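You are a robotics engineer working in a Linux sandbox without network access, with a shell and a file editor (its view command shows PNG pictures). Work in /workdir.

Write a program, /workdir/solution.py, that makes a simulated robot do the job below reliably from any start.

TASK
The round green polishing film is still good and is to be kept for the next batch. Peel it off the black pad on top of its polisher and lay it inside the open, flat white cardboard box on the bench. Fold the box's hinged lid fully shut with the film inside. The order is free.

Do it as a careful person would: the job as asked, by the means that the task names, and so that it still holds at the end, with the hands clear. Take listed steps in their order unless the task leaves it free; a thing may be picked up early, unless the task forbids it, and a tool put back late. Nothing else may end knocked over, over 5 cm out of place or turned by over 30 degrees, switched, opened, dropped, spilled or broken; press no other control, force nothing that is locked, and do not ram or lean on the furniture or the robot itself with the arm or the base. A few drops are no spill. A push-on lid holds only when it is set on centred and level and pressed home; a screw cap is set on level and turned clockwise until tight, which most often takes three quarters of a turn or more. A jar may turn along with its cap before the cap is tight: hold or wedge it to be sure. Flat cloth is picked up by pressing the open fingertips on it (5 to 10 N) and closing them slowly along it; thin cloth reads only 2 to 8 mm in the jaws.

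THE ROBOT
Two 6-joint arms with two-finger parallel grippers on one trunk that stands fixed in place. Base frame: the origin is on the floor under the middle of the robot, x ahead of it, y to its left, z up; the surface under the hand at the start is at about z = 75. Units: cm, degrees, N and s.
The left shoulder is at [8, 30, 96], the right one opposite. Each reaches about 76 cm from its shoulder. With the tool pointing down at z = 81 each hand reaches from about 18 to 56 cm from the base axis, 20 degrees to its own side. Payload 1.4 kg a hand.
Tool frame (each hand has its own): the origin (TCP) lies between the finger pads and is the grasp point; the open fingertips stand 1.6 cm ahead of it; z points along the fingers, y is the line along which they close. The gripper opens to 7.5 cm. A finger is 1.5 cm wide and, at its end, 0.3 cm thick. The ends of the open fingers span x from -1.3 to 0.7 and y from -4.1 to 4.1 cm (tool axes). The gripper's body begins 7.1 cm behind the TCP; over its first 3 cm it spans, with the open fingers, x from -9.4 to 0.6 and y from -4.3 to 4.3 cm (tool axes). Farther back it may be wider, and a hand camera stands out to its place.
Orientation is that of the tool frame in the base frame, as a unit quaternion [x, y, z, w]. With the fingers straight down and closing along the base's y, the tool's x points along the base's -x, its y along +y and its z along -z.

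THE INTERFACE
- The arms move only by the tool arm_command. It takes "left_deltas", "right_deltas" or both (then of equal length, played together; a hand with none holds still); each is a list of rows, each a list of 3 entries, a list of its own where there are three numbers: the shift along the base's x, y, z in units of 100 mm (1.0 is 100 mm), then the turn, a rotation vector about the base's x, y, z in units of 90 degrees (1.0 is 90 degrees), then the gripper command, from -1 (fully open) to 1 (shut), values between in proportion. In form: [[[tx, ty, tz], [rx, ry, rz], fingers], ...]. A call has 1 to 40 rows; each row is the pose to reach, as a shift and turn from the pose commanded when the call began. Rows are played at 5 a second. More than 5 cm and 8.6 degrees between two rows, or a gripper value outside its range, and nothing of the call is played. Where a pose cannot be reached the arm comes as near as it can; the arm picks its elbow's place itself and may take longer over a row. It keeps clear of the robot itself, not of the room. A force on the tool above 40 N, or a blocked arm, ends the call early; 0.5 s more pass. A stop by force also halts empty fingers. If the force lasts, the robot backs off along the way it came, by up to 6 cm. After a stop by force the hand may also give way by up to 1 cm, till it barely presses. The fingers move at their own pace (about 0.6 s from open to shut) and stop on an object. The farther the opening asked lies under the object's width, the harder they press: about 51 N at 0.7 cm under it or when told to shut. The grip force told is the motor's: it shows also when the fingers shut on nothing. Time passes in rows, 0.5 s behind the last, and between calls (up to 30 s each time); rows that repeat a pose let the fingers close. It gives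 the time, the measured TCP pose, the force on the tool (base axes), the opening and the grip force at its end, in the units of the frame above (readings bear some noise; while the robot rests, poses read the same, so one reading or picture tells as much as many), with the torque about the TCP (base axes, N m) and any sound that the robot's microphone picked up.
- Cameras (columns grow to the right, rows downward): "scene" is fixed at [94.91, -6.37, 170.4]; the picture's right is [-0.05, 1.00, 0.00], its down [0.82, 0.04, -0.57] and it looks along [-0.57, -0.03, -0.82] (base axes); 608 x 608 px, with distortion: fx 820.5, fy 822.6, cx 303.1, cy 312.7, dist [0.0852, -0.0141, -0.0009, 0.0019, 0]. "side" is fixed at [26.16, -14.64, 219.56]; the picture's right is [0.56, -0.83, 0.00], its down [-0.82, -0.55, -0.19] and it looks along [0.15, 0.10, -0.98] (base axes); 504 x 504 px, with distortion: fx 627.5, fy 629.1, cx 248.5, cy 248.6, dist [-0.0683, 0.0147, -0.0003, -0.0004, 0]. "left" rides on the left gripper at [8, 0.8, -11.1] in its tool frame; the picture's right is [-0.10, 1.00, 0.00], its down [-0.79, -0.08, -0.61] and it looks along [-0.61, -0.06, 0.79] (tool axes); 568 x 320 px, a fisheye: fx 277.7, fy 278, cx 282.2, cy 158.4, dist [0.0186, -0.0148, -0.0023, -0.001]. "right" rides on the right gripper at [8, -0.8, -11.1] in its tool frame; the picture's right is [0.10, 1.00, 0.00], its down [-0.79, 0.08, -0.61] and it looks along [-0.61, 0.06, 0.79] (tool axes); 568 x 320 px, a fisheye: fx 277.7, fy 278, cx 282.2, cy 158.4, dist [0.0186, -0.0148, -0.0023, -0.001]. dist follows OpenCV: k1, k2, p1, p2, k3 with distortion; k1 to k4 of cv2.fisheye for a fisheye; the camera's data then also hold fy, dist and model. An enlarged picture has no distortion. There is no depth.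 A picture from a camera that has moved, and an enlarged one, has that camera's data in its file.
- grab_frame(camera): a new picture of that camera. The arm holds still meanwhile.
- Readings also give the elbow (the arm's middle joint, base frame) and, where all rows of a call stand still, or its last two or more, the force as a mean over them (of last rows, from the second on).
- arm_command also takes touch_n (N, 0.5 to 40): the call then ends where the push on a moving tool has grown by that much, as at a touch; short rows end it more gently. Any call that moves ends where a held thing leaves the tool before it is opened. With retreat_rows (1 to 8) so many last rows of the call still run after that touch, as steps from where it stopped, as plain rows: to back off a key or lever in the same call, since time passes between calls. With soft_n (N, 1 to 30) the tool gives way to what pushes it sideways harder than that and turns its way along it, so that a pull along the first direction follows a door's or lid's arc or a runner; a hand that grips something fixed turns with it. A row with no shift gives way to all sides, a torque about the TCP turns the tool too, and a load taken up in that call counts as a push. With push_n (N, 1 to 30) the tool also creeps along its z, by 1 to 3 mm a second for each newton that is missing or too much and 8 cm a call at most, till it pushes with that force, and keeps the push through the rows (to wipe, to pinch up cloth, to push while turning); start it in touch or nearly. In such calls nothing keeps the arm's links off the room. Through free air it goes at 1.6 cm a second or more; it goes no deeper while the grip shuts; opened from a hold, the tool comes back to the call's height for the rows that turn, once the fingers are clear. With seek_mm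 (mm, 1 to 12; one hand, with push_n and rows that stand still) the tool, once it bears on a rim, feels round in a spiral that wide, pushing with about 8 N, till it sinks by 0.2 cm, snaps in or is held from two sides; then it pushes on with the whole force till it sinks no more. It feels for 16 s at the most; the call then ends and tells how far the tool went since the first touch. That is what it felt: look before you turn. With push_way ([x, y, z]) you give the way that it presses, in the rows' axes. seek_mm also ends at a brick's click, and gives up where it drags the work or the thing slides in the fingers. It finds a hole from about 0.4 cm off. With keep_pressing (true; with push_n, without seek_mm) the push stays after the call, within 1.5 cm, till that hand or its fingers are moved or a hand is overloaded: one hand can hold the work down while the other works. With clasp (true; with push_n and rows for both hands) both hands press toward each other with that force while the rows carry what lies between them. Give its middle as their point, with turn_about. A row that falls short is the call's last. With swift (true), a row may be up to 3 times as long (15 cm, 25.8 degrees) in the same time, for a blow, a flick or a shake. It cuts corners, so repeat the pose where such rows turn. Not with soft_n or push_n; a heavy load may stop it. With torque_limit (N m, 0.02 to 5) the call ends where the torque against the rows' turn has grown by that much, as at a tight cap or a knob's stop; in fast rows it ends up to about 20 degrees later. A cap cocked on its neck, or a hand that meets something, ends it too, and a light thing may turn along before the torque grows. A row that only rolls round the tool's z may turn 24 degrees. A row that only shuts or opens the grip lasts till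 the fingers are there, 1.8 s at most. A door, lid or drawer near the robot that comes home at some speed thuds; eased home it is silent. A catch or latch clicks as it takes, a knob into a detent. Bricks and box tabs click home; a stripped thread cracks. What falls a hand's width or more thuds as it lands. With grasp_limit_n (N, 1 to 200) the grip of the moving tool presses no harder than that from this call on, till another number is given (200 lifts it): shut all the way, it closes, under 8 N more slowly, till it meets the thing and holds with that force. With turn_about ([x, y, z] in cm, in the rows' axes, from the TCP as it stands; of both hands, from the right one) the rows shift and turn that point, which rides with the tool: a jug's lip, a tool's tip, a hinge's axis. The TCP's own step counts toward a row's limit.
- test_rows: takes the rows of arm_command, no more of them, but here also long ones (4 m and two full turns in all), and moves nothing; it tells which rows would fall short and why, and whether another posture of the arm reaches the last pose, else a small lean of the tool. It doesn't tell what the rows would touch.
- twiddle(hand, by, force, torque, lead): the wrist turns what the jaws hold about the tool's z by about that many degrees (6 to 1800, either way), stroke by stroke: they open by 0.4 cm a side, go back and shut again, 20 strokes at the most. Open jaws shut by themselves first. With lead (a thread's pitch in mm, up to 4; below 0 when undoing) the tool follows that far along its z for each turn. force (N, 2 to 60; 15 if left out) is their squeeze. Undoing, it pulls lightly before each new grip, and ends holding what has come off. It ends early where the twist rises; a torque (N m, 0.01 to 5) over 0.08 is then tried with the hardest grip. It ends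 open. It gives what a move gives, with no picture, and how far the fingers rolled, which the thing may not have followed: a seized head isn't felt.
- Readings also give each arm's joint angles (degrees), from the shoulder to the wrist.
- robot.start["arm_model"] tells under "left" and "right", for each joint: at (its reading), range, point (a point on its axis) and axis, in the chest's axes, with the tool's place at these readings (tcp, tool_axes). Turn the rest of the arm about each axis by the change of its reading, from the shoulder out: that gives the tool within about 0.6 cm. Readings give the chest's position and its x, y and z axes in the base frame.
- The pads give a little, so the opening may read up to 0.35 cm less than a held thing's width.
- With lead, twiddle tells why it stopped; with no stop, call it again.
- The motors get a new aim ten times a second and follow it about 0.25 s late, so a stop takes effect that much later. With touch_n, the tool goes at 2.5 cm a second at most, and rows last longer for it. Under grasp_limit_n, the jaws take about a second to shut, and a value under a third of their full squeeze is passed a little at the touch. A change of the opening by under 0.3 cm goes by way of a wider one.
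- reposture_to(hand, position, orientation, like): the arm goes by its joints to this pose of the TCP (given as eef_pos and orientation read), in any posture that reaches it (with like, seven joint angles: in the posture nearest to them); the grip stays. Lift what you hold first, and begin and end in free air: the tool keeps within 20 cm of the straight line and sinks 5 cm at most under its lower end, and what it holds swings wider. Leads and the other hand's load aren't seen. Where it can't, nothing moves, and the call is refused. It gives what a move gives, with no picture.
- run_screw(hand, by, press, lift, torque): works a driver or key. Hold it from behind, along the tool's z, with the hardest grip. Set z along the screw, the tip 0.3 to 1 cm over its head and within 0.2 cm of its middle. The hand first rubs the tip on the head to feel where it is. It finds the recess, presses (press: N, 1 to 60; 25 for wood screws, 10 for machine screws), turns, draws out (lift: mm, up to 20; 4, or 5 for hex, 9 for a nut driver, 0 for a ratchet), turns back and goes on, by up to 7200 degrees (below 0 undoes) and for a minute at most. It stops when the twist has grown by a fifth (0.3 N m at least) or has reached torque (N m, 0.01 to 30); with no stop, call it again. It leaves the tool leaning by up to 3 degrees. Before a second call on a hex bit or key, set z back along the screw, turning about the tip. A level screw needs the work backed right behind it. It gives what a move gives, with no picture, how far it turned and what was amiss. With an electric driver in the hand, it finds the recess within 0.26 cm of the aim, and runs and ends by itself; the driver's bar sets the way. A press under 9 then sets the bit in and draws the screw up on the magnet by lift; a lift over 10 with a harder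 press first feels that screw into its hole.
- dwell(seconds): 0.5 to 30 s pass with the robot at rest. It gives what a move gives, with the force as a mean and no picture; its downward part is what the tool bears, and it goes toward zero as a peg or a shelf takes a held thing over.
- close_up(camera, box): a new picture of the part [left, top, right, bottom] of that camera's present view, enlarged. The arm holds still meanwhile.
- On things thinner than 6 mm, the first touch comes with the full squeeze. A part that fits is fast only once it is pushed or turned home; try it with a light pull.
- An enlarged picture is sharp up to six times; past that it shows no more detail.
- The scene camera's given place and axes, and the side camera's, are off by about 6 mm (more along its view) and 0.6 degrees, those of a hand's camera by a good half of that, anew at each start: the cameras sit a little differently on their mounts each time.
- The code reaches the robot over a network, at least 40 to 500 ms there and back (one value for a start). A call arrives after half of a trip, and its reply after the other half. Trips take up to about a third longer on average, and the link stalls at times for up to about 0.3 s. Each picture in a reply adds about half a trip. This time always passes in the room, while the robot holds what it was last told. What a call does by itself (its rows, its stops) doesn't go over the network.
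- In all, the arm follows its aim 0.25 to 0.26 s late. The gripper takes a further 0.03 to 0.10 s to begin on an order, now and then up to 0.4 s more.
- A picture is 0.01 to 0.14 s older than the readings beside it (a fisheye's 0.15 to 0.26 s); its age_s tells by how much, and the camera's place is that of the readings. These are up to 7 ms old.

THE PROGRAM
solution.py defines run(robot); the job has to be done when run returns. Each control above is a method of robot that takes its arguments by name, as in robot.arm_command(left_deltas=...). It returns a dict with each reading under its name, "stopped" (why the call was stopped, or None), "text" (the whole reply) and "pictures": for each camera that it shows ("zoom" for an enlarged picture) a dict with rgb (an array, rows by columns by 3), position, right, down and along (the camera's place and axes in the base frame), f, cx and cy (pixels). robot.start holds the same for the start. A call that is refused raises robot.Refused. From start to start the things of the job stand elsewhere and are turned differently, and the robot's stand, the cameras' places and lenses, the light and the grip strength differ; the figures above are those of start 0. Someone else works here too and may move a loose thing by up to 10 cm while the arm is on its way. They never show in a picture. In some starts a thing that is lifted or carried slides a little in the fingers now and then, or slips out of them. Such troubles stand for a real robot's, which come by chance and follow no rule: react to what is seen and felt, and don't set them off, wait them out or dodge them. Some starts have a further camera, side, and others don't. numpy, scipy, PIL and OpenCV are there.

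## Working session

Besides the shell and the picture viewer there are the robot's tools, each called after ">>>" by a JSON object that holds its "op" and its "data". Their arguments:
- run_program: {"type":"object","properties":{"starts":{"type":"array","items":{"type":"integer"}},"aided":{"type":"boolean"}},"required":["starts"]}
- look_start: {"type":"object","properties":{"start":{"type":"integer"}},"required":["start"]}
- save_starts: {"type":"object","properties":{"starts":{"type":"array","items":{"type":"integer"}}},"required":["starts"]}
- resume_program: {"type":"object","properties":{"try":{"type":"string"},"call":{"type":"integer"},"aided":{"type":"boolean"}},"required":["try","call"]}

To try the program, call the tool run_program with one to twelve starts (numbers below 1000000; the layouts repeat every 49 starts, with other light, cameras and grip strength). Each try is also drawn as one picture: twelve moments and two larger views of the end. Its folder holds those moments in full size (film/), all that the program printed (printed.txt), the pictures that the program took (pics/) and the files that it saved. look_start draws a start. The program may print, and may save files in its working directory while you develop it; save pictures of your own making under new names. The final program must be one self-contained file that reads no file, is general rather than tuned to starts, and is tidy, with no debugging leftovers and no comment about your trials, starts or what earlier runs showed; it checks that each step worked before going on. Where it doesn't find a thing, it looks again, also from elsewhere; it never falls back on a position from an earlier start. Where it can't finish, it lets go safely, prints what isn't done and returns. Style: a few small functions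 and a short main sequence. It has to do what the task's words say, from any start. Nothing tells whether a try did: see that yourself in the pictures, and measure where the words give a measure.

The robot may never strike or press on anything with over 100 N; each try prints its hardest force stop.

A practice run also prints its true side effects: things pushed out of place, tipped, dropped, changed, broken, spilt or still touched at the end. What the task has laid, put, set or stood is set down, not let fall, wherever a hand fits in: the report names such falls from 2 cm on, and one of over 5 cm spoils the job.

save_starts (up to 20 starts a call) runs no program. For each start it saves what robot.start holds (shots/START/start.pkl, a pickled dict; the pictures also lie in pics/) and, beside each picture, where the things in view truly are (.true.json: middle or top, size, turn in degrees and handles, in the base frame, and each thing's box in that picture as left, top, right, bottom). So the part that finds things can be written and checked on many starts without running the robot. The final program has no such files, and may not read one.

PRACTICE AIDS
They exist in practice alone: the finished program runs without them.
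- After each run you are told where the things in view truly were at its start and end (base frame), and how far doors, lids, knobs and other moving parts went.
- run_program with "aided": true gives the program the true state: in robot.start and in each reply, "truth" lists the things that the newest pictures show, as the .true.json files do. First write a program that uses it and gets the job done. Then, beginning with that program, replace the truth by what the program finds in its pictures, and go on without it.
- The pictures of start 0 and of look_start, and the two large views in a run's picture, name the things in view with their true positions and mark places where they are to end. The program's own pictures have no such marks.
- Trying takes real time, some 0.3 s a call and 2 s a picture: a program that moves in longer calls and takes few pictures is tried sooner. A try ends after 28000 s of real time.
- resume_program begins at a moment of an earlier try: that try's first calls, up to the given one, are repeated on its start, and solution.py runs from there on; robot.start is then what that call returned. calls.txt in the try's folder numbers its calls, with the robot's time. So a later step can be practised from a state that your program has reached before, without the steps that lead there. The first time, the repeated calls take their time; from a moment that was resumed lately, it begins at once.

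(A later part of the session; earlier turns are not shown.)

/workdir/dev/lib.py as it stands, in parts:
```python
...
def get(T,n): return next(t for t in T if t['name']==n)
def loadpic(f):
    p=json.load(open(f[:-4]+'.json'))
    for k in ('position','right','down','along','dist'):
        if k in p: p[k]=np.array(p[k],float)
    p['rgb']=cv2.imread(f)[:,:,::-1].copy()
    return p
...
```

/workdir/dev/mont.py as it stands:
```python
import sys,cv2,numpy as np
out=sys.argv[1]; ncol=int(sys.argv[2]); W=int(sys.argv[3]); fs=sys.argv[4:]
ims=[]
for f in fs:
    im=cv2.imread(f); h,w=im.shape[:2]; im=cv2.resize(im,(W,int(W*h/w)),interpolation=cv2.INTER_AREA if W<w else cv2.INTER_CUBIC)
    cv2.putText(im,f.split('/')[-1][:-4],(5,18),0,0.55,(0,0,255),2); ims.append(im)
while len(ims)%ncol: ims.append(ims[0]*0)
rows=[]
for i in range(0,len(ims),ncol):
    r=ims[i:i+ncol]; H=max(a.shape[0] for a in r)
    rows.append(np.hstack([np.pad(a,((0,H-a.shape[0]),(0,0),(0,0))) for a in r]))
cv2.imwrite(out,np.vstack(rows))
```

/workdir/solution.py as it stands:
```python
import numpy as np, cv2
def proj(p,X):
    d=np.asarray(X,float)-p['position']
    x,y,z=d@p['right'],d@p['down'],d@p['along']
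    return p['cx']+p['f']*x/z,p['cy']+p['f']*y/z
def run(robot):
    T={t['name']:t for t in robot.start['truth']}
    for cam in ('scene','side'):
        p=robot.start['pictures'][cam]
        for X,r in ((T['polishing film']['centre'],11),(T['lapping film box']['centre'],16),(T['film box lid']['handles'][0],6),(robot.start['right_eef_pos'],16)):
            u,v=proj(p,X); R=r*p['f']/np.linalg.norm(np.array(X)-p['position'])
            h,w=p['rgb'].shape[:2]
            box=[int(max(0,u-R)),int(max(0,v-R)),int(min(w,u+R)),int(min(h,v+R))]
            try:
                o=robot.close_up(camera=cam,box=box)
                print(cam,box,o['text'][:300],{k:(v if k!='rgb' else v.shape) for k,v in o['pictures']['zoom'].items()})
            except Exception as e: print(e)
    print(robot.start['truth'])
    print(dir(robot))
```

```bash
cd /workdir/dev; cat > core.py <<'E'
import numpy as np, cv2
from scipy.spatial.transform import Rotation as Rot
np.set_printoptions(precision=2,suppress=True,linewidth=200)
def log(*a):
    with open('log.txt','a') as f: print(*a,file=f)
def tool(yaw,tilt,roll=0):
    return (Rot.from_euler('z',yaw,degrees=True)*Rot.from_euler('y',180-tilt,degrees=True)*Rot.from_euler('z',roll,degrees=True))
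def axes(p): return np.array([p['right'],p['down'],p['along']])
def project(p,X):
    c=(np.atleast_2d(X)-p['position'])@axes(p).T
    K=np.array([[p['f'],0,p['cx']],[0,p.get('fy',p['f']),p['cy']],[0,0,1.]])
    if p.get('model')=='fisheye':
        r=np.hypot(c[:,0],c[:,1]); th=np.arctan2(r,c[:,2]); k=p['dist']
        td=th*(1+k[0]*th**2+k[1]*th**4+k[2]*th**6+k[3]*th**8)
        return c[:,:2]*(td/np.maximum(r,1e-9))[:,None]*[K[0,0],K[1,1]]+K[:2,2]
    return cv2.projectPoints(c,np.zeros(3),np.zeros(3),K,np.array(p.get('dist',np.zeros(5)),float))[0][:,0]
def zoom(robot,cam,X,r):
    p=robot.start['pictures'][cam]
    u,v=project(p,X)[0]; R=r*p['f']/np.linalg.norm(np.array(X)-p['position'])
    h,w=p['rgb'].shape[:2]
    return robot.close_up(camera=cam,box=[int(max(0,u-R)),int(max(0,v-R)),int(min(w,u+R)),int(min(h,v+R))])
def truth(o,name):
    return next((t for t in o.get('truth',[]) if t['name']==name),None)
class Arm:
    def __init__(s,robot,side):
        s.robot,s.side=robot,side; s.read(robot.start); s.cp,s.cR=s.p.copy(),s.R; s.g=s.w/3.75*-1+1; s.g=float(np.clip(s.g,-1,1))
    def read(s,o):
        s.o=o; k=s.side+'_'
        s.p=np.array(o[k+'eef_pos']); s.R=Rot.from_quat(o[k+'orientation']); s.F=np.array(o[k+'wrist_force']); s.w=o[k+'width']; s.q=np.array(o[k+'joint angles'])
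    def play(s,poses,tag='',**kw):
        for i in range(0,len(poses),40):
            ch=poses[i:i+40]
            rows=[[((p-s.cp)/10).tolist(),((R*s.cR.inv()).as_rotvec()/(np.pi/2)).tolist(),float(g)] for p,R,g in ch]
            o=s.robot.arm_command(**{s.side+'_deltas':rows},**kw); s.read(o)
            s.cp,s.cR,s.g=ch[-1]
            log(tag,'t',o['t'],'cmd',s.cp,'p',s.p,'dR',(s.R*s.cR.inv()).as_rotvec(degrees=True),'F',s.F,'T',np.array(o[s.side+'_ft_torque']),'w',s.w,o[s.side+'_grasp_force'],'q',s.q,'STOP '+str(o['stopped']) if o['stopped'] else '',[l for l in o['text'].split('\n') if not l.startswith(('left_','right_','t:','chest'))],list(o['pictures']))
            if o['stopped']: s.cp,s.cR=s.p.copy(),s.R; break
        return o
    def go(s,p=None,R=None,g=None,step=2.5,turn=6,n=1,hold=0,tag='',**kw):
        p=s.cp if p is None else np.array(p,float); R=s.cR if R is None else R; g=s.g if g is None else g
        rv=(R*s.cR.inv()).as_rotvec()
        n=int(max(n,np.ceil(np.linalg.norm(p-s.cp)/step),np.ceil(np.degrees(np.linalg.norm(rv))/turn)))
        poses=[(s.cp+(p-s.cp)*t,Rot.from_rotvec(rv*t)*s.cR,s.g+(g-s.g)*t) for t in np.arange(1,n+1)/n]
        return s.play(poses+[poses[-1]]*hold,tag,**kw)
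def gw(w): return 1-w/3.75
E
cat > e1.py <<'E'
def run(robot):
    c=np.array(truth(robot.start,'polishing film')['centre'])
    a=Arm(robot,'right'); d=c[:2]-[6,-30]; yaw=np.degrees(np.arctan2(d[1],d[0])); u=np.r_[d/np.linalg.norm(d),0]
    a.go(a.cp+[0,0,12],tag='up')
    R=tool(yaw,57); tip=c-4.3*u
    p=tip-R.apply([0.5,0,1.6])
    a.go(p-18*u+[0,0,16],R,tag='pre'); robot.grab_frame(camera='right')
    a.go(p-3*u+[0,0,8],R,g=gw(4),tag='pre2'); robot.grab_frame(camera='right')
    a.go(p+[0,0,3],R,tag='above'); robot.grab_frame(camera='right'); zoom(robot,'scene',c,14)
    a.go(p+[0,0,-1],step=0.3,touch_n=4,tag='touch'); robot.grab_frame(camera='right'); zoom(robot,'scene',c,14)
    a.go(n=8,push_n=7,push_way=[0,0,-1],tag='push'); robot.grab_frame(camera='right'); zoom(robot,'scene',c,14)
    a.go(g=1,n=15,hold=3,push_n=7,push_way=[0,0,-1],tag='close'); robot.grab_frame(camera='right'); o=zoom(robot,'scene',c,14); log(truth(o,'polishing film'))
    a.go(a.cp+[0,0,3],step=0.3,tag='lift'); robot.grab_frame(camera='right'); o=zoom(robot,'scene',c,14); log(truth(o,'polishing film'))
    a.go(a.cp+[0,0,5],step=0.5,tag='lift'); robot.grab_frame(camera='right'); o=zoom(robot,'scene',c,14); log(truth(o,'polishing film'))
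E
cat core.py e1.py > ../solution.py
```

```text
(no output)
```

>>> {"op": "run_program", "data": {"starts": [2], "aided": true}}

```text
start 2: the program ran to its end; ended at 28 s after 23 calls; force stops 0; side effects: none; picture: runs/005_start2/film.png
truly, at the start (base frame, cm): polishing film middle [71.8, -6.9, 101.9]; lapping film box middle [41.7, -11.3, 75.7], turned 95.0 degrees; film box lid middle [30.7, -12.3, 82.3], turned to 125.0 degrees (shut 0.0, open 125.0); waste water tub middle [51.0, -38.5, 80.0], turned -90.0 degrees; mains switch middle [53.4, 33.4, 78.5], turned to 12.0 degrees (shut -12.0, open 12.0); short-tailed cable coil middle [37.4, 42.3, 76.1], turned -90.0 degrees; mains switch middle [53.9, -15.2, 78.5], turned to 12.0 degrees (shut -12.0, open 12.0); mode key middle [55.4, 47.4, 87.0], slid to -0.0 (shut 0.0, open 0.1); start key middle [55.9, -12.5, 87.0], slid to -0.0 (shut 0.0, open 0.1); masking tape roll middle [59.4, 22.3, 76.0], turned -60.0 degrees; bottle cap middle [56.3, 11.7, 90.2], turned -70.0 degrees; front right clamp lever middle [59.7, 32.4, 104.3], turned to 112.0 degrees (shut 0.0, open 115.0); water bottle middle [56.3, 11.7, 82.8], turned -70.0 degrees; clear key middle [55.9, -10.3, 87.0], slid to -0.0 (shut 0.0, open 0.1); cable tail middle [52.1, 50.4, 77.2]; jog key middle [56.0, -8.0, 87.0], slid to -0.0 (shut 0.0, open 0.1)
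truly, at the end (base frame, cm): polishing film middle [74.4, -6.1, 101.9]; lapping film box middle [41.7, -11.3, 75.7], turned 95.0 degrees; film box lid middle [30.7, -12.3, 82.3], turned to 125.0 degrees (shut 0.0, open 125.0); rubber polishing pad middle [71.8, -6.9, 101.6], turned -90.0 degrees; platen crank middle [71.1, -7.2, 100.0], turned to -0.0 degrees (shut 0.0, open 360.0); platen middle [71.8, -6.9, 100.8], turned to 0.0 degrees (shut 0.0, open 360.0); front right clamp lever middle [61.9, -17.9, 104.3], turned to 0.0 degrees (shut 0.0, open 115.0); front left clamp lever middle [61.4, 3.6, 104.3], turned to 0.0 degrees (shut 0.0, open 115.0); start key middle [55.4, 36.2, 87.0], slid to -0.0 (shut 0.0, open 0.1); mains switch middle [53.4, 33.4, 78.5], turned to 12.0 degrees (shut -12.0, open 12.0); back right clamp lever middle [80.1, -18.1, 104.3], turned to 0.0 degrees (shut 0.0, open 115.0); short-tailed cable coil middle [37.4, 42.3, 76.1], turned -90.0 degrees; clear key middle [55.4, 38.4, 87.0], slid to -0.0 (shut 0.0, open 0.1); second fibre polisher middle [68.6, -7.2, 91.2], turned -91.0 degrees; clear key middle [55.9, -10.3, 87.0], slid to -0.0 (shut 0.0, open 0.1); jog key middle [56.0, -8.0, 87.0], slid to -0.0 (shut 0.0, open 0.1)
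truly, parts that move: film box lid turns from 0 (shut) to 125 (open) degrees: 125 at the start, 125 to 125 on the way, 125 at the end; mains switch turns from -12 (shut) to 12 (open) degrees: 12 at the start, 12 to 12 on the way, 12 at the end; mains switch turns from -12 (shut) to 12 (open) degrees: 12 at the start, 12 to 12 on the way, 12 at the end; mode key slides from 0 (shut) to 1 (open) mm: -0 at the start, -0 to -0 on the way, -0 at the end; start key slides from 0 (shut) to 1 (open) mm: -0 at the start, -0 to -0 on the way, -0 at the end; front right clamp lever turns from 0 (shut) to 115 (open) degrees: 112 at the start, 0 to 112 on the way, 0 at the end; clear key slides from 0 (shut) to 1 (open) mm: -0 at the start, -0 to -0 on the way, -0 at the end; jog key slides from 0 (shut) to 1 (open) mm: -0 at the start, -0 to -0 on the way, -0 at the end
```

```bash
cd /workdir; r=runs/005_start2; ls $r $r/pics | grep -v json | tr '\n' ' '; cat $r/log.txt; python3 dev/mont.py dev/m.png 4 480 $r/pics/00[1-9]*.png $r/pics/01*.png
```

```text
runs/005_start2: calls.txt film film.png log.txt pics printed.txt solution.py  runs/005_start2/pics: 000_left.png 000_right.png 000_scene.png 000_side.png 003_right.png 006_right.png 008_right.png 009_zoom.png 011_right.png 012_zoom.png 015_right.png 016_zoom.png 019_right.png 020_zoom.png 022_right.png 023_zoom.png 026_right.png 027_zoom.png up t 1.6 cmd [ 39.74 -30.12 100.43] p [ 39.67 -30.23 100.45] dR [ 0.    0.   -0.23] F [-5.1  0.  -3.1] T [-0.04 -0.05 -0.02] w 7.51 0.1 q [-0.4 25.1  0.  68.1 86.6 89.8 -0.3]  ["right joints allow a turn about the tool's z of: [120.0, -120.0]"] []
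pre t 4.4 cmd [ 49.75 -14.64 119.19] p [ 49.91 -14.73 118.59] dR [ 0.17  0.99 -0.16] F [7.2 3.1 7.3] T [ 0.    0.12 -0.06] w 7.51 0.1 q [19.  13.   0.  57.3 53.6 89.7  0.3]  ["right joints allow a turn about the tool's z of: [120.0, -120.0]"] []
pre2 t 6.5 cmd [ 63.9   -9.67 111.19] p [ 62.01 -10.48 112.52] dR [ 0.31 -0.13 -0.33] F [-1.5 -1.9 -1.4] T [ 0.04 -0.04 -0.06] w 3.99 0.1 q [19.2 48.2  0.  17.2 57.3 90.   0.3]  ['right hand out of reach, approached as far as the arm can: row 7 (row 7: the arm is stretched; short by 2.2 cm and 0.0 degrees)', "right joints allow a turn about the tool's z of: [120.0, -120.0]"] []
above t 7.8 cmd [ 66.73  -8.68 106.19] p [ 64.89  -9.5  107.17] dR [ 0.05  0.45 -0.27] F [4.9 2.1 2.9] T [-0.08  0.07 -0.06] w 3.99 0.0 q [19.2 48.6  0.  30.2 44.5 90.   0.3]  ["right joints allow a turn about the tool's z of: [120.0, -120.0]"] []
touch t 9.3 cmd [ 66.73  -8.68 102.19] p [ 64.91  -9.45 106.53] dR [-0.12  0.89 -0.35] F [3.8 1.5 2. ] T [-0.03  0.04  0.07] w 3.99 0.1 q [19.2 48.6  0.  31.5 43.8 90.1  0.3] STOP stopped in row 3 (right hand): the force on the tool changed by as much as was asked; the commanded pose now lies on the row's line, as far along as the tool got ["right joints allow a turn about the tool's z of: [120.0, -120.0]", "stopped in row 3 (right hand): the force on the tool changed by as much as was asked; the commanded pose now lies on the row's line, as far along as the tool got"] []
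push t 11.7 cmd [ 64.91  -9.45 106.53] p [ 65.16  -9.45 103.97] dR [ 0.08 -0.82  0.11] F [ 0.1 -0.3 -0.3] T [ 0.04 -0.03 -0.09] w 3.99 0.1 q [19.2 44.1  0.  46.3 32.8 90.1  0. ]  ["right joints allow a turn about the tool's z of: [120.0, -120.0]"] []
close t 21.6 cmd [ 64.91  -9.45 106.53] p [ 67.19  -8.48 103.49] dR [  4.34 -12.59   0.39] F [6.1 2.1 8.2] T [ 0.01 -0.05 -0.08] w 0.01 42.2 q [19.3 39.3  0.  65.3  5.9 89.9  0.1]  ["right joints allow a turn about the tool's z of: [120.0, -120.0]"] []
{'name': 'polishing film', 'centre': [74.5, -6.0, 101.9], 'corners': [[80.0, -9.2, 101.9], [77.7, -0.5, 101.9], [69.0, -2.8, 101.9], [71.3, -11.5, 101.9]], 'top_z': 101.9}
lift t 24.5 cmd [ 64.91  -9.45 109.53] p [ 65.97  -8.83 103.64] dR [ 2.63 -7.68  0.49] F [-11.3  -3.1   0.3] T [ 0.03 -0.08  0.01] w 0.01 41.8 q [19.4 39.2  0.  60.8 15.7 89.9  0.1]  ["right joints allow a turn about the tool's z of: [120.0, -120.0]"] []
{'name': 'polishing film', 'centre': [74.4, -6.1, 101.9], 'corners': [[79.9, -9.2, 101.9], [77.6, -0.6, 101.9], [68.9, -2.9, 101.9], [71.2, -11.5, 101.9]], 'top_z': 101.9}
lift t 27.3 cmd [ 64.91  -9.45 114.53] p [ 64.74  -9.31 105.11] dR [ 0.46 -1.59  0.38] F [-8.2 -2.6 -2.9] T [ 0.05 -0.05  0.  ] w 0.01 42.7 q [19.4 42.6  0.  47.  32.7 89.9  0.1]  ["right joints allow a turn about the tool's z of: [120.0, -120.0]"] []
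{'name': 'polishing film', 'centre': [74.4, -6.1, 101.9], 'corners': [[79.9, -9.2, 101.9], [77.6, -0.6, 101.9], [68.9, -2.9, 101.9], [71.2, -11.5, 101.9]], 'top_z': 101.9}
```

View /workdir/dev/m.png

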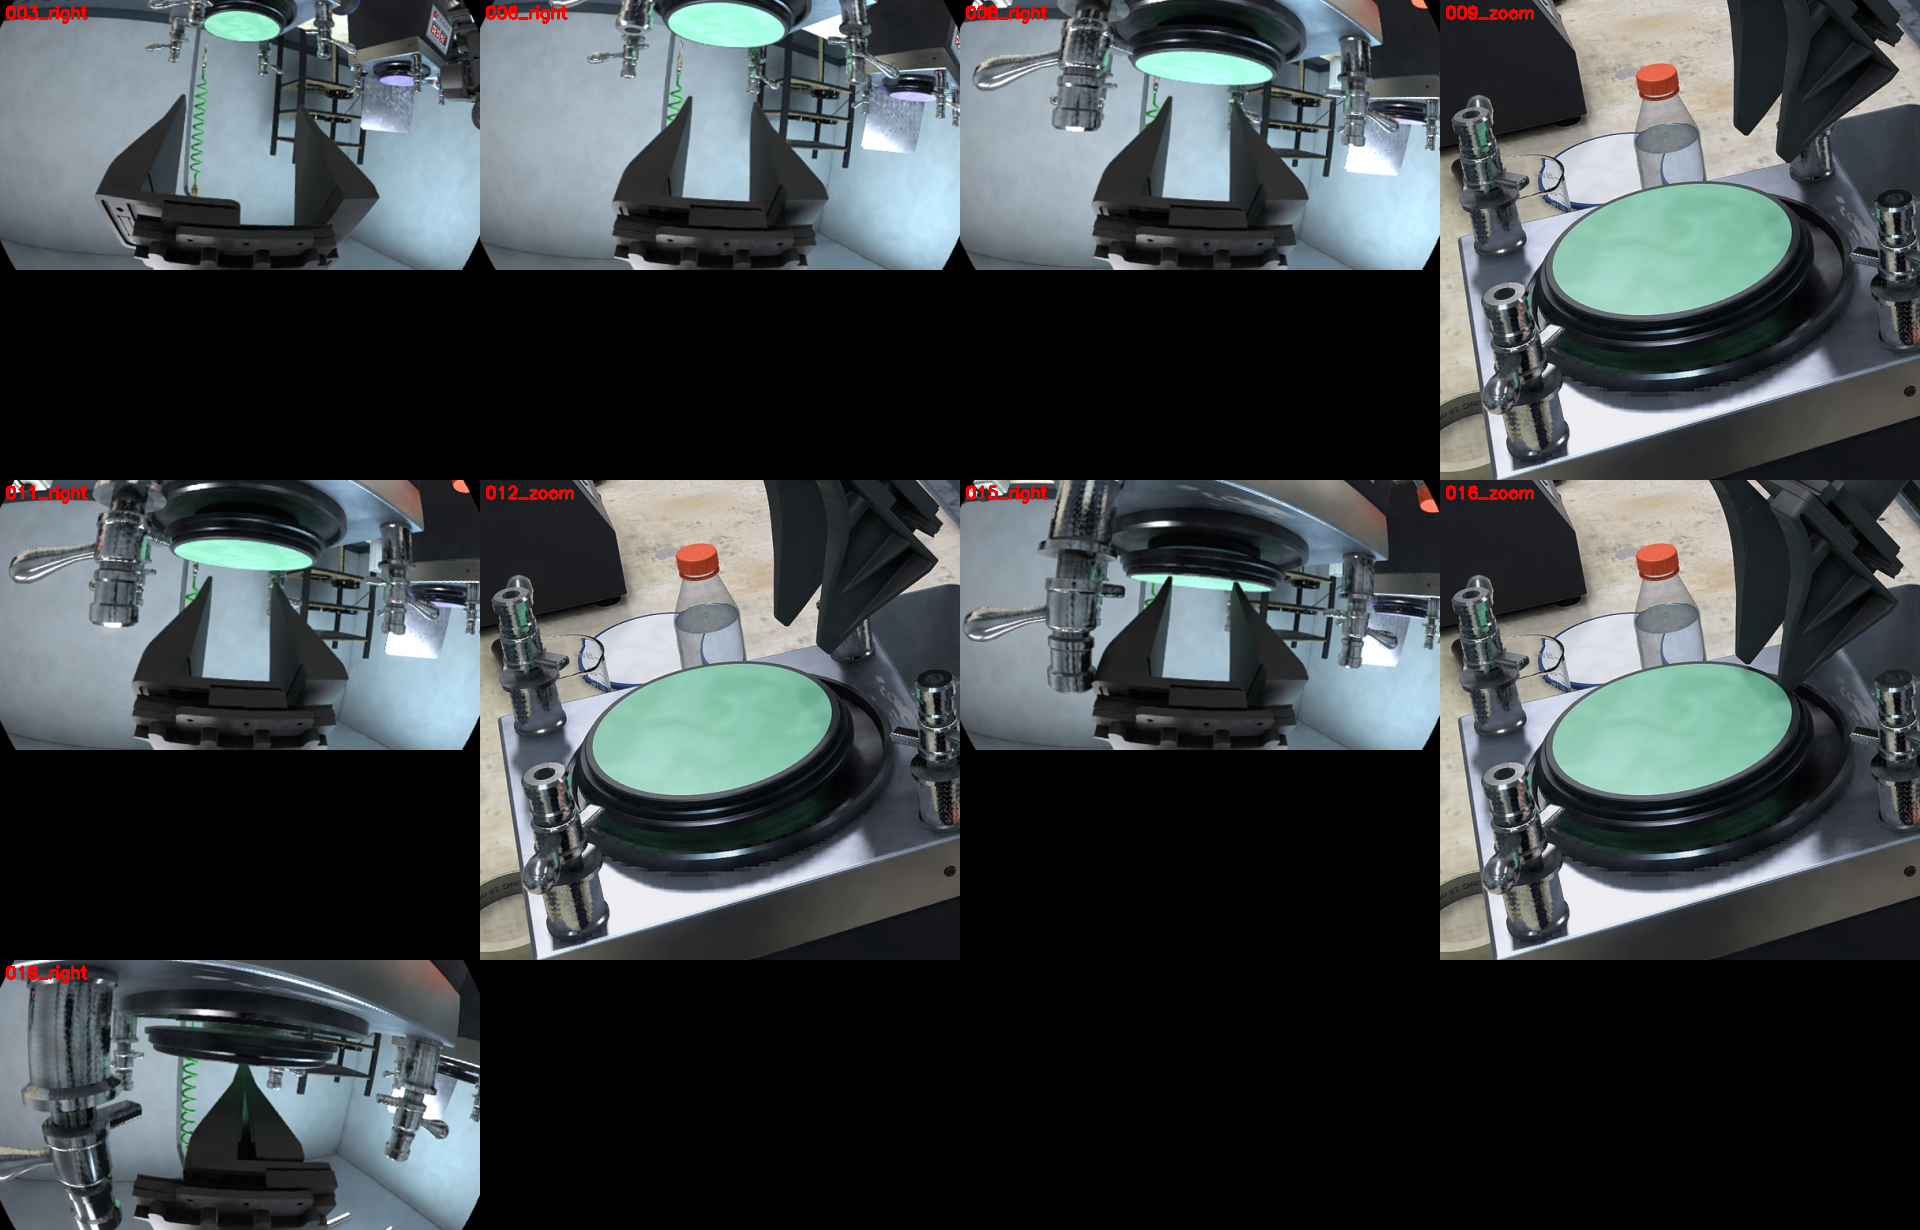

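```bash
cd /workdir; r=runs/005_start2; python3 dev/mont.py dev/m.png 3 500 $r/pics/020*.png $r/pics/023*.png $r/pics/027*.png; cat $r/calls.txt | tr '\n' ';'; cat $r/pics/016_zoom.json
```

```text
1 1.6 s arm_command;2 4.4 s arm_command;3 4.5 s grab_frame;4 6.5 s arm_command;5 6.6 s grab_frame;6 7.8 s arm_command;7 7.9 s grab_frame;8 8.1 s close_up;9 9.3 s arm_command;10 9.3 s grab_frame;11 9.5 s close_up;12 11.7 s arm_command;13 11.8 s grab_frame;14 11.9 s close_up;15 21.6 s arm_command;16 21.7 s grab_frame;17 21.8 s close_up;18 24.5 s arm_command;19 24.5 s grab_frame;20 24.7 s close_up;21 27.3 s arm_command;22 27.4 s grab_frame;23 27.6 s close_up;{"position": [79.96, 64.81, 147.82], "right": [-0.8976, 0.4409, 0.0], "down": [0.2028, 0.4128, -0.8879], "along": [-0.3915, -0.797, -0.4599], "f": 1876.0, "cx": 856.5, "cy": 86.7, "age_s": 0.13}
```

View /workdir/dev/m.png

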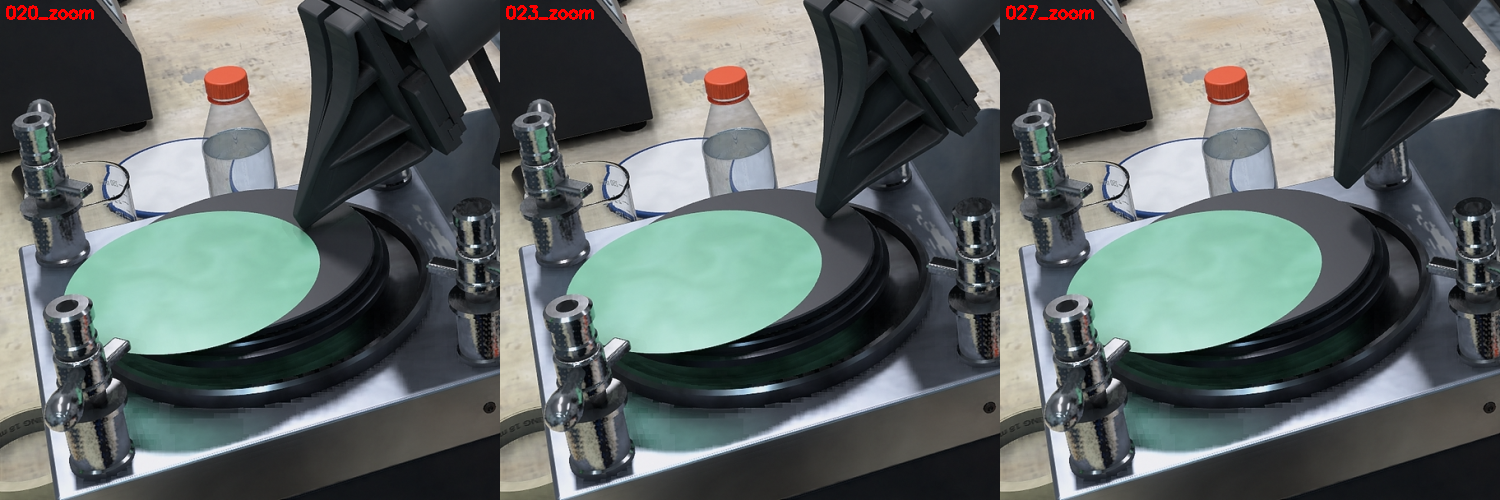

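```bash
cd /workdir/dev; cat >> core.py <<'E'
def settle(a,p,R,n=2,tag='settle',**kw):
    a.go(p,R,tag=tag,**kw)
    for i in range(n):
        e=p-a.p; er=R*a.R.inv()
        if np.linalg.norm(e)<0.12: break
        a.go(a.cp+e,er*a.cR,tag=tag+'+')
E
python3 - <<'E'
s=open('core.py').read()
s=s.replace("""[l for l in o['text'].split('\\n') if not l.startswith(('left_','right_','t:','chest'))],list(o['pictures'])""","""[l for l in o['text'].split('\\n') if not l.startswith(('left_','right_','t:','chest','right joints','left joints','stopped'))] or ''""")
s=s.replace("""            if o['stopped']: s.cp""","""            if 'out of reach' in o['text']: s.cp,s.cR=s.p.copy(),s.R
            if o['stopped']: s.cp""")
open('core.py','w').write(s)
E
cat > e2.py <<'E'
def run(robot):
    c=np.array(truth(robot.start,'polishing film')['centre'])
    a=Arm(robot,'right'); yaw=12; u=np.array([np.cos(np.radians(yaw)),np.sin(np.radians(yaw)),0])
    def shot(r=14):
        robot.grab_frame(camera='right'); o=zoom(robot,'scene',c-3*u,r); log('   film',truth(o,'polishing film'))
    a.go(a.cp+[0,0,12],tag='up')
    a.go([45,-20,105],tool(-26,0),tag='geo'); zoom(robot,'scene',a.p+[0,0,11],17)
    a.go([45,-20,105],tool(64,0),tag='geo'); zoom(robot,'scene',a.p+[0,0,11],17)
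    a.go([48,-14,114],tool(yaw,45),g=1,tag='look'); shot()
    R=tool(yaw,62); tip=c-3.2*u
    p=tip-R.apply([0.5,0,1.6])
    a.go(p-6*u+[0,0,6],R,tag='pre'); 
    settle(a,p+[0,0,1.8],R,tag='above'); shot()
    for i in range(4):
        a.go(a.cp+[0,0,-0.9],step=0.3,tag='down')
    shot()
    for i in range(3):
        a.go(a.cp-1.5*u,step=0.3,tag='drag'); shot()
    a.go(a.cp+[0,0,5],step=0.5,tag='lift'); shot()
E
cat core.py e2.py > ../solution.py
```

```text
(no output)
```

>>> {"op": "run_program", "data": {"starts": [2], "aided": true}}

```text
start 2: the program ran to its end; ended at 25 s after 31 calls; force stops 0; side effects: none; picture: runs/006_start2/film.png
truly, at the start (base frame, cm): polishing film middle [71.8, -6.9, 101.9]; lapping film box middle [41.7, -11.3, 75.7], turned 95.0 degrees; film box lid middle [30.7, -12.3, 82.3], turned to 125.0 degrees (shut 0.0, open 125.0); waste water tub middle [51.0, -38.5, 80.0], turned -90.0 degrees; mains switch middle [53.4, 33.4, 78.5], turned to 12.0 degrees (shut -12.0, open 12.0); short-tailed cable coil middle [37.4, 42.3, 76.1], turned -90.0 degrees; mains switch middle [53.9, -15.2, 78.5], turned to 12.0 degrees (shut -12.0, open 12.0); mode key middle [55.4, 47.4, 87.0], slid to -0.0 (shut 0.0, open 0.1); start key middle [55.9, -12.5, 87.0], slid to -0.0 (shut 0.0, open 0.1); masking tape roll middle [59.4, 22.3, 76.0], turned -60.0 degrees; bottle cap middle [56.3, 11.7, 90.2], turned -70.0 degrees; front right clamp lever middle [59.7, 32.4, 104.3], turned to 112.0 degrees (shut 0.0, open 115.0); water bottle middle [56.3, 11.7, 82.8], turned -70.0 degrees; clear key middle [55.9, -10.3, 87.0], slid to -0.0 (shut 0.0, open 0.1); cable tail middle [52.1, 50.4, 77.2]; jog key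 middle [56.0, -8.0, 87.0], slid to -0.0 (shut 0.0, open 0.1)
truly, at the end (base frame, cm): polishing film middle [69.4, -7.7, 101.9]; lapping film box middle [41.7, -11.3, 75.7], turned 95.0 degrees; film box lid middle [30.7, -12.3, 82.3], turned to 125.0 degrees (shut 0.0, open 125.0); front right clamp lever middle [61.9, -17.9, 104.3], turned to 0.0 degrees (shut 0.0, open 115.0); rubber polishing pad middle [71.8, -7.0, 101.6], turned -90.0 degrees; platen crank middle [71.1, -7.2, 100.0], turned to -0.0 degrees (shut 0.0, open 360.0); platen middle [71.8, -6.9, 100.8], turned to 0.0 degrees (shut 0.0, open 360.0); front left clamp lever middle [61.4, 3.6, 104.3], turned to 0.0 degrees (shut 0.0, open 115.0); mains switch middle [53.4, 33.4, 78.5], turned to 12.0 degrees (shut -12.0, open 12.0); short-tailed cable coil middle [37.4, 42.3, 76.1], turned -90.0 degrees; back right clamp lever middle [80.1, -18.1, 104.3], turned to 0.0 degrees (shut 0.0, open 115.0); second fibre polisher middle [68.6, -7.2, 91.2], turned -91.0 degrees; jog key middle [56.0, -8.0, 87.0], slid to -0.0 (shut 0.0, open 0.1); clear key middle [55.9, -10.3, 87.0], slid to -0.0 (shut 0.0, open 0.1); down key middle [56.0, -5.8, 87.0], slid to -0.0 (shut 0.0, open 0.1); start key middle [55.9, -12.5, 87.0], slid to -0.0 (shut 0.0, open 0.1)
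truly, parts that move: film box lid turns from 0 (shut) to 125 (open) degrees: 125 at the start, 125 to 125 on the way, 125 at the end; mains switch turns from -12 (shut) to 12 (open) degrees: 12 at the start, 12 to 12 on the way, 12 at the end; mains switch turns from -12 (shut) to 12 (open) degrees: 12 at the start, 12 to 12 on the way, 12 at the end; mode key slides from 0 (shut) to 1 (open) mm: -0 at the start, -0 to -0 on the way, -0 at the end; start key slides from 0 (shut) to 1 (open) mm: -0 at the start, -0 to -0 on the way, -0 at the end; front right clamp lever turns from 0 (shut) to 115 (open) degrees: 112 at the start, 0 to 112 on the way, 0 at the end; clear key slides from 0 (shut) to 1 (open) mm: -0 at the start, -0 to -0 on the way, -0 at the end; jog key slides from 0 (shut) to 1 (open) mm: -0 at the start, -0 to -0 on the way, -0 at the end
```

```bash
cd /workdir; r=runs/006_start2; cut -c1-210 $r/log.txt | sed 's/.corners.*//'; z=($r/pics/*zoom.png); python3 dev/mont.py dev/m.png 4 400 ${z[@]:3:6} $(ls $r/pics/*right.png | sed -n '2p;4p')
```

```text
up t 1.6 cmd [ 39.74 -30.12 100.43] p [ 39.69 -30.23 100.45] dR [ 0.    0.   -0.23] F [-6.3  0.  -3.6] T [-0.04 -0.05 -0.02] w 7.51 0.1 q [-0.4 25.2  0.  68.  86.7 89.8 -0.3]  
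geo t 2.4 cmd [ 45. -20. 105.] p [ 40.1  -29.33 100.96] dR [ 0.07 -0.73 23.48] F [-4.8  0.2 -2.1] T [ 0.   -0.05  0.01] w 7.51 0.1 q [ 0.6 26.   0.  65.7 87.7 89.8  3.1]  ['right hand out of reach, approached a
geo t 3.4 cmd [ 45. -20. 105.] p [ 40.2  -28.94 100.93] dR [  0.65  -0.59 -64.34] F [-5.8 -0.4 -3.2] T [-0.01 -0.04  0.01] w 7.51 0.1 q [ 1.4 26.1  0.  65.4 87.7 89.8  1.8]  ['right hand out of reach, approache
look t 5.9 cmd [ 48. -14. 114.] p [ 48.18 -13.77 113.23] dR [-0.65  1.24  0.34] F [ 3.  -0.5  1.8] T [-0.04  0.08  0.04] w 0.02 42.9 q [23.1 17.8  0.  56.1 62.9 97.7  7.5]  
   film {'name': 'polishing film', 'centre': [71.8, -6.9, 101.9], 
pre t 8.1 cmd [ 61.65  -9.06 109.09] p [ 61.34  -8.93 108.87] dR [-0.25  0.8   0.09] F [-7.  -2.8 -4.1] T [-0.02  0.1  -0.02] w 0.02 42.0 q [23.2 32.   0.  58.  29.3 99.7  5.3]  
above t 9.3 cmd [ 67.52  -7.81 104.89] p [ 67.34  -7.54 105.21] dR [-0.08 -0.63 -0.17] F [-11.8  -4.6  -4.5] T [ 0.01  0.   -0.08] w 0.02 41.9 q [22.2 49.   0.  38.9 29.9 99.3  4.6]  
above+ t 10.1 cmd [ 67.7   -8.08 104.58] p [ 67.59  -7.81 104.9 ] dR [-0.25 -0.59 -0.09] F [-9.2 -2.5 -3.4] T [-0.02 -0.05 -0.01] w 0.02 42.6 q [21.7 50.5  0.  36.3 31.6 98.5  4.4]  
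   film {'name': 'polishing film', 'centre': [71.8, -6.9, 101.9], 
down t 11.7 cmd [ 67.7   -8.08 103.68] p [ 67.91  -7.71 104.03] dR [-0.18 -0.65 -0.17] F [6.5 3.1 3.5] T [0.01 0.06 0.  ] w 0.02 42.0 q [21.7 50.9  0.  37.8 29.7 98.5  4.4]  
down t 13.1 cmd [ 67.7   -8.08 102.78] p [ 68.12  -7.64 103.99] dR [ 0.41 -1.93 -0.04] F [12.5  5.4  6.5] T [ 0.06  0.09 -0.07] w 0.02 42.3 q [21.6 49.5  0.  41.4 26.  98.5  4.4]  
down t 14.5 cmd [ 67.7   -8.08 101.88] p [ 68.21  -7.58 103.9 ] dR [ 0.78 -2.97 -0.02] F [6.6 1.7 4.9] T [-0.05  0.1  -0.06] w 0.02 42.1 q [21.6 48.4  0.  44.6 22.8 98.5  4.4]  
down t 15.9 cmd [ 67.7   -8.08 100.98] p [ 68.38  -7.5  103.85] dR [ 1.21 -4.11 -0.11] F [6.  2.6 5.6] T [-0.04  0.09 -0.02] w 0.02 42.4 q [21.7 47.5  0.  47.3 19.8 98.5  4.4]  
   film {'name': 'polishing film', 'centre': [72.6, -6.7, 101.9], 
drag t 18.0 cmd [ 66.23  -8.39 100.98] p [ 67.71  -7.59 103.86] dR [ 1.87 -6.02  0.04] F [12.6  5.7  5.7] T [-0.02  0.02  0.01] w 0.02 42.0 q [21.8 43.2  0.  56.3 13.1 98.5  4.4]  
   film {'name': 'polishing film', 'centre': [72.1, -6.9, 101.9], 
drag t 20.0 cmd [ 64.76  -8.7  100.98] p [ 66.34  -8.   103.82] dR [ 1.86 -5.86  0.04] F [7.7 2.6 3.9] T [0.01 0.01 0.02] w 0.02 42.5 q [21.9 39.1  0.  63.3 10.5 98.5  4.5]  
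   film {'name': 'polishing film', 'centre': [70.8, -7.3, 101.9], 
drag t 22.1 cmd [ 63.29  -9.02 100.98] p [ 64.91  -8.42 103.84] dR [ 1.8  -5.87  0.14] F [12.6  3.9  3.7] T [-0.07  0.    0.07] w 0.02 42.4 q [22.1 35.   0.  69.8  7.9 98.8  4.5]  
   film {'name': 'polishing film', 'centre': [69.9, -7.6, 101.9], 
lift t 24.9 cmd [ 63.29  -9.02 105.98] p [ 63.37  -8.96 106.13] dR [-0.5  -0.26  0.06] F [-12.4  -5.7  -6.2] T [ 0.04 -0.08  0.06] w 0.02 42.3 q [22.2 35.4  0.  59.3 24.  98.9  4.5]  
   film {'name': 'polishing film', 'centre': [69.4, -7.7, 101.9], 
```

View /workdir/dev/m.png

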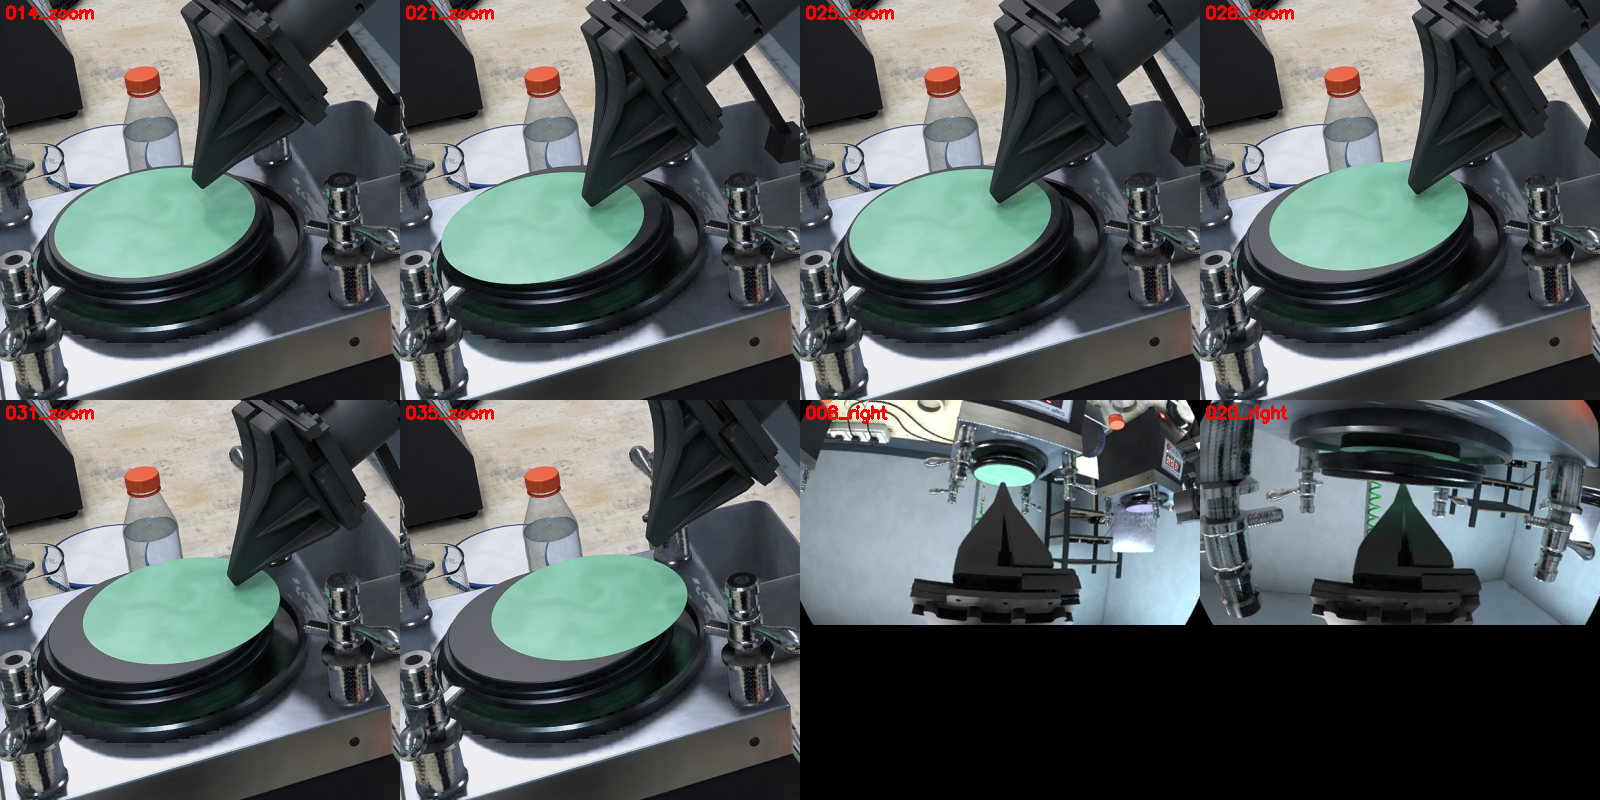

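```bash
cd /workdir/dev; cat > t4.py <<'E'
from lib import *; from kin import *
import itertools
def boxedges(x,y,z):
    V=np.array(list(itertools.product(x,y,z)),float)
    return [(V[i],V[j]) for i in range(8) for j in range(i) if bin(i^j).count('1')==1]
def model(w,sg):
    E=boxedges((-9.4,.6),(-4.3,4.3),(-7.1,-10.1))+boxedges((-7.3,-1.5),(-2.9,2.9),(-10.1,-20))+boxedges((7.3,10.3),(sg*.8-1.5,sg*.8+1.5),(-10.6,-13.6))
    for s in(1,-1):
        t=[[-.8,s*w/2,1.6],[.5,s*w/2,1.6],[.5,s*(w/2+.3),1.6],[-.8,s*(w/2+.3),1.6]]
        b=[[-8,s*w/2,-6],[-.8,s*w/2,-6],[-.8,s*(w/2+2.4),-6],[-8,s*(w/2+2.4),-6]]
        for i in range(4): E+=[(t[i],b[i]),(t[i],t[i-1]),(b[i],b[i-1])]
    return E
ims=[]
for f,p,R,w in [('../runs/006_start2/pics/014_zoom.png',[67.59,-7.81,104.9],Rot.from_rotvec([-.25,-.59,-.09],degrees=True).as_matrix()@tool(12,62),0),
   ('../runs/004_start2/pics/004_zoom.png',[39.74,-30.12,88.43],tool(0,0),7.5),('../runs/004_start2/pics/008_zoom.png',[39.74,-30.12,88.43],tool(0,0),7.5)]:
    P=loadpic(f); im=cv2.resize((255*(P['rgb'][:,:,::-1]/255.)**.5).astype(np.uint8),(640,640)); sc=640/P['rgb'].shape[0]
    for a,b in model(w,-1):
        uv=project(P,np.array([a,b])@R.T+p)*sc; cv2.line(im,tuple(map(int,uv[0])),tuple(map(int,uv[1])),(0,255,255),1)
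    ims.append(im)
cv2.imwrite('m.png',np.hstack(ims))
E
python3 t4.py
```

```text
(no output)
```

View /workdir/dev/m.png

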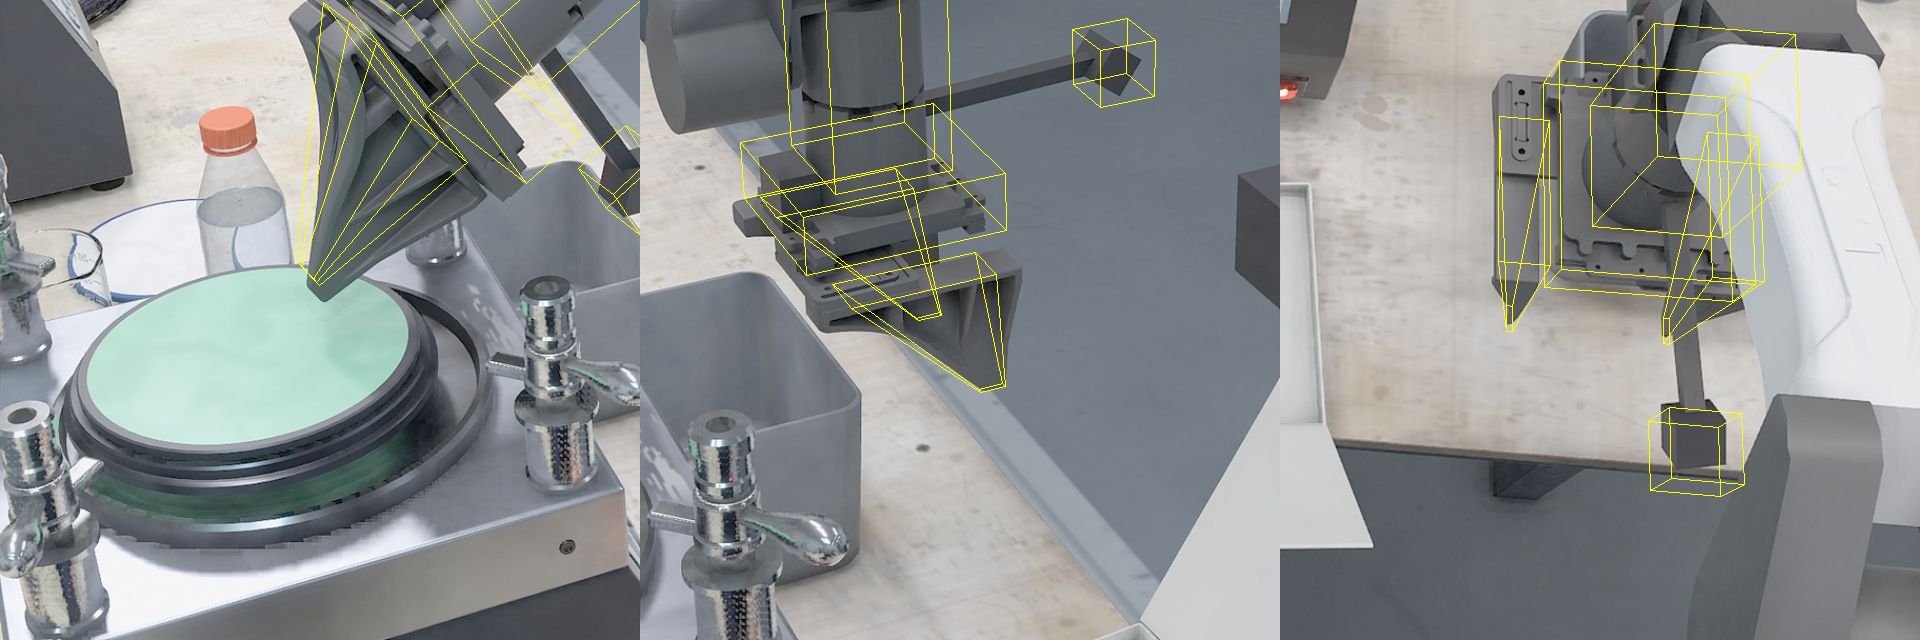

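```bash
cd /workdir/dev; cat > vis.py <<'E'
from scipy.optimize import least_squares
def rays(p,uv):
    uv=np.atleast_2d(uv).astype(float)
    K=np.array([[p['f'],0,p['cx']],[0,p.get('fy',p['f']),p['cy']],[0,0,1.]])
    if p.get('model')=='fisheye': n=cv2.fisheye.undistortPoints(uv[:,None],K,np.array(p['dist'],float))[:,0]
    else: n=cv2.undistortPoints(uv[:,None],K,np.array(p.get('dist',np.zeros(5)),float))[:,0]
    d=np.c_[n,np.ones(len(n))]@axes(p)
    return d/np.linalg.norm(d,axis=1)[:,None]
def green(p):
    f=cv2.GaussianBlur(p['rgb'].astype(np.float32),(0,0),0.7)
    return (f[...,1]-np.maximum(f[...,0],f[...,2])>12)&(f[...,1]-f[...,0]>25)&(f[...,1]>90)&(f[...,2]>0.55*f[...,1])
def film_fit(p,guess):
    m=green(p).astype(np.uint8)
    cn=max(cv2.findContours(m,cv2.RETR_EXTERNAL,cv2.CHAIN_APPROX_NONE)[0],key=cv2.contourArea)[:,0]
    d=rays(p,cn); o=p['position']; a=np.linspace(0,2*np.pi,361)
    from scipy.spatial import cKDTree
    def ring(x):
        return x[:3]+Rot.from_rotvec([x[3],x[4],0]).apply(6.35*np.c_[np.cos(a),np.sin(a),0*a])
    def res(x):
        uv=project(p,ring(x)); i=cKDTree(uv[:-1]).query(cn)[1]; t=uv[i+1]-uv[i]; t/=np.linalg.norm(t,axis=1)[:,None]
        e=cn-uv[i]
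        return np.r_[e[:,0]*t[:,1]-e[:,1]*t[:,0],x[3:]*3]
    x=np.r_[guess,0,0]
    for sc in (10,1): r=least_squares(res,x,loss='cauchy',f_scale=sc); x=r.x
    return x[:3],np.degrees(x[3:]),np.median(abs(r.fun))
E
cat > t5.py <<'E'
exec(open('core.py').read()+open('vis.py').read())
from lib import loadpic
for r,ns in (('005',('003','006','008','011')),('006',('008','013','034'))):
  for n in ns:
    p=loadpic(f'../runs/{r}_start2/pics/{n}_right.png')
    print(r,n,p['position'],film_fit(p,[71.8,-6.9,101.9]))
E
python3 t5.py
```

```text
005 003 [ 37.29 -19.99 118.  ] (array([ 72.83,  -6.21, 102.68]), array([ 0.85, -1.02]), np.float64(0.23735108280392203))
005 006 [ 49.38 -15.72 111.67] (array([ 72.68,  -6.27, 102.2 ]), array([ 0.52, -0.36]), np.float64(0.4442014655862094))
005 008 [ 52.23 -14.76 106.49] (array([ 72.71,  -6.38, 102.2 ]), array([ 0.53, -0.73]), np.float64(0.6026783181001938))
005 011 [ 52.27 -14.7  105.93] (array([ 72.48,  -6.42, 102.14]), array([ 0.8 , -0.68]), np.float64(0.2959593348562139))
006 008 [ 35.23 -17.46 115.59] (array([ 73.02,  -6.21, 102.12]), array([ 0.8 , -0.55]), np.float64(0.35462184027255617))
006 013 [ 54.55 -11.5  102.98] (array([ 59.08, -16.11, 103.04]), array([-3.29,  2.86]), np.float64(4.258923016399695))
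006 034 [ 50.36 -12.71 104.27] (array([ 70.16,  -7.13, 102.16]), array([ 0.89, -0.81]), np.float64(0.3044490373696145))
```

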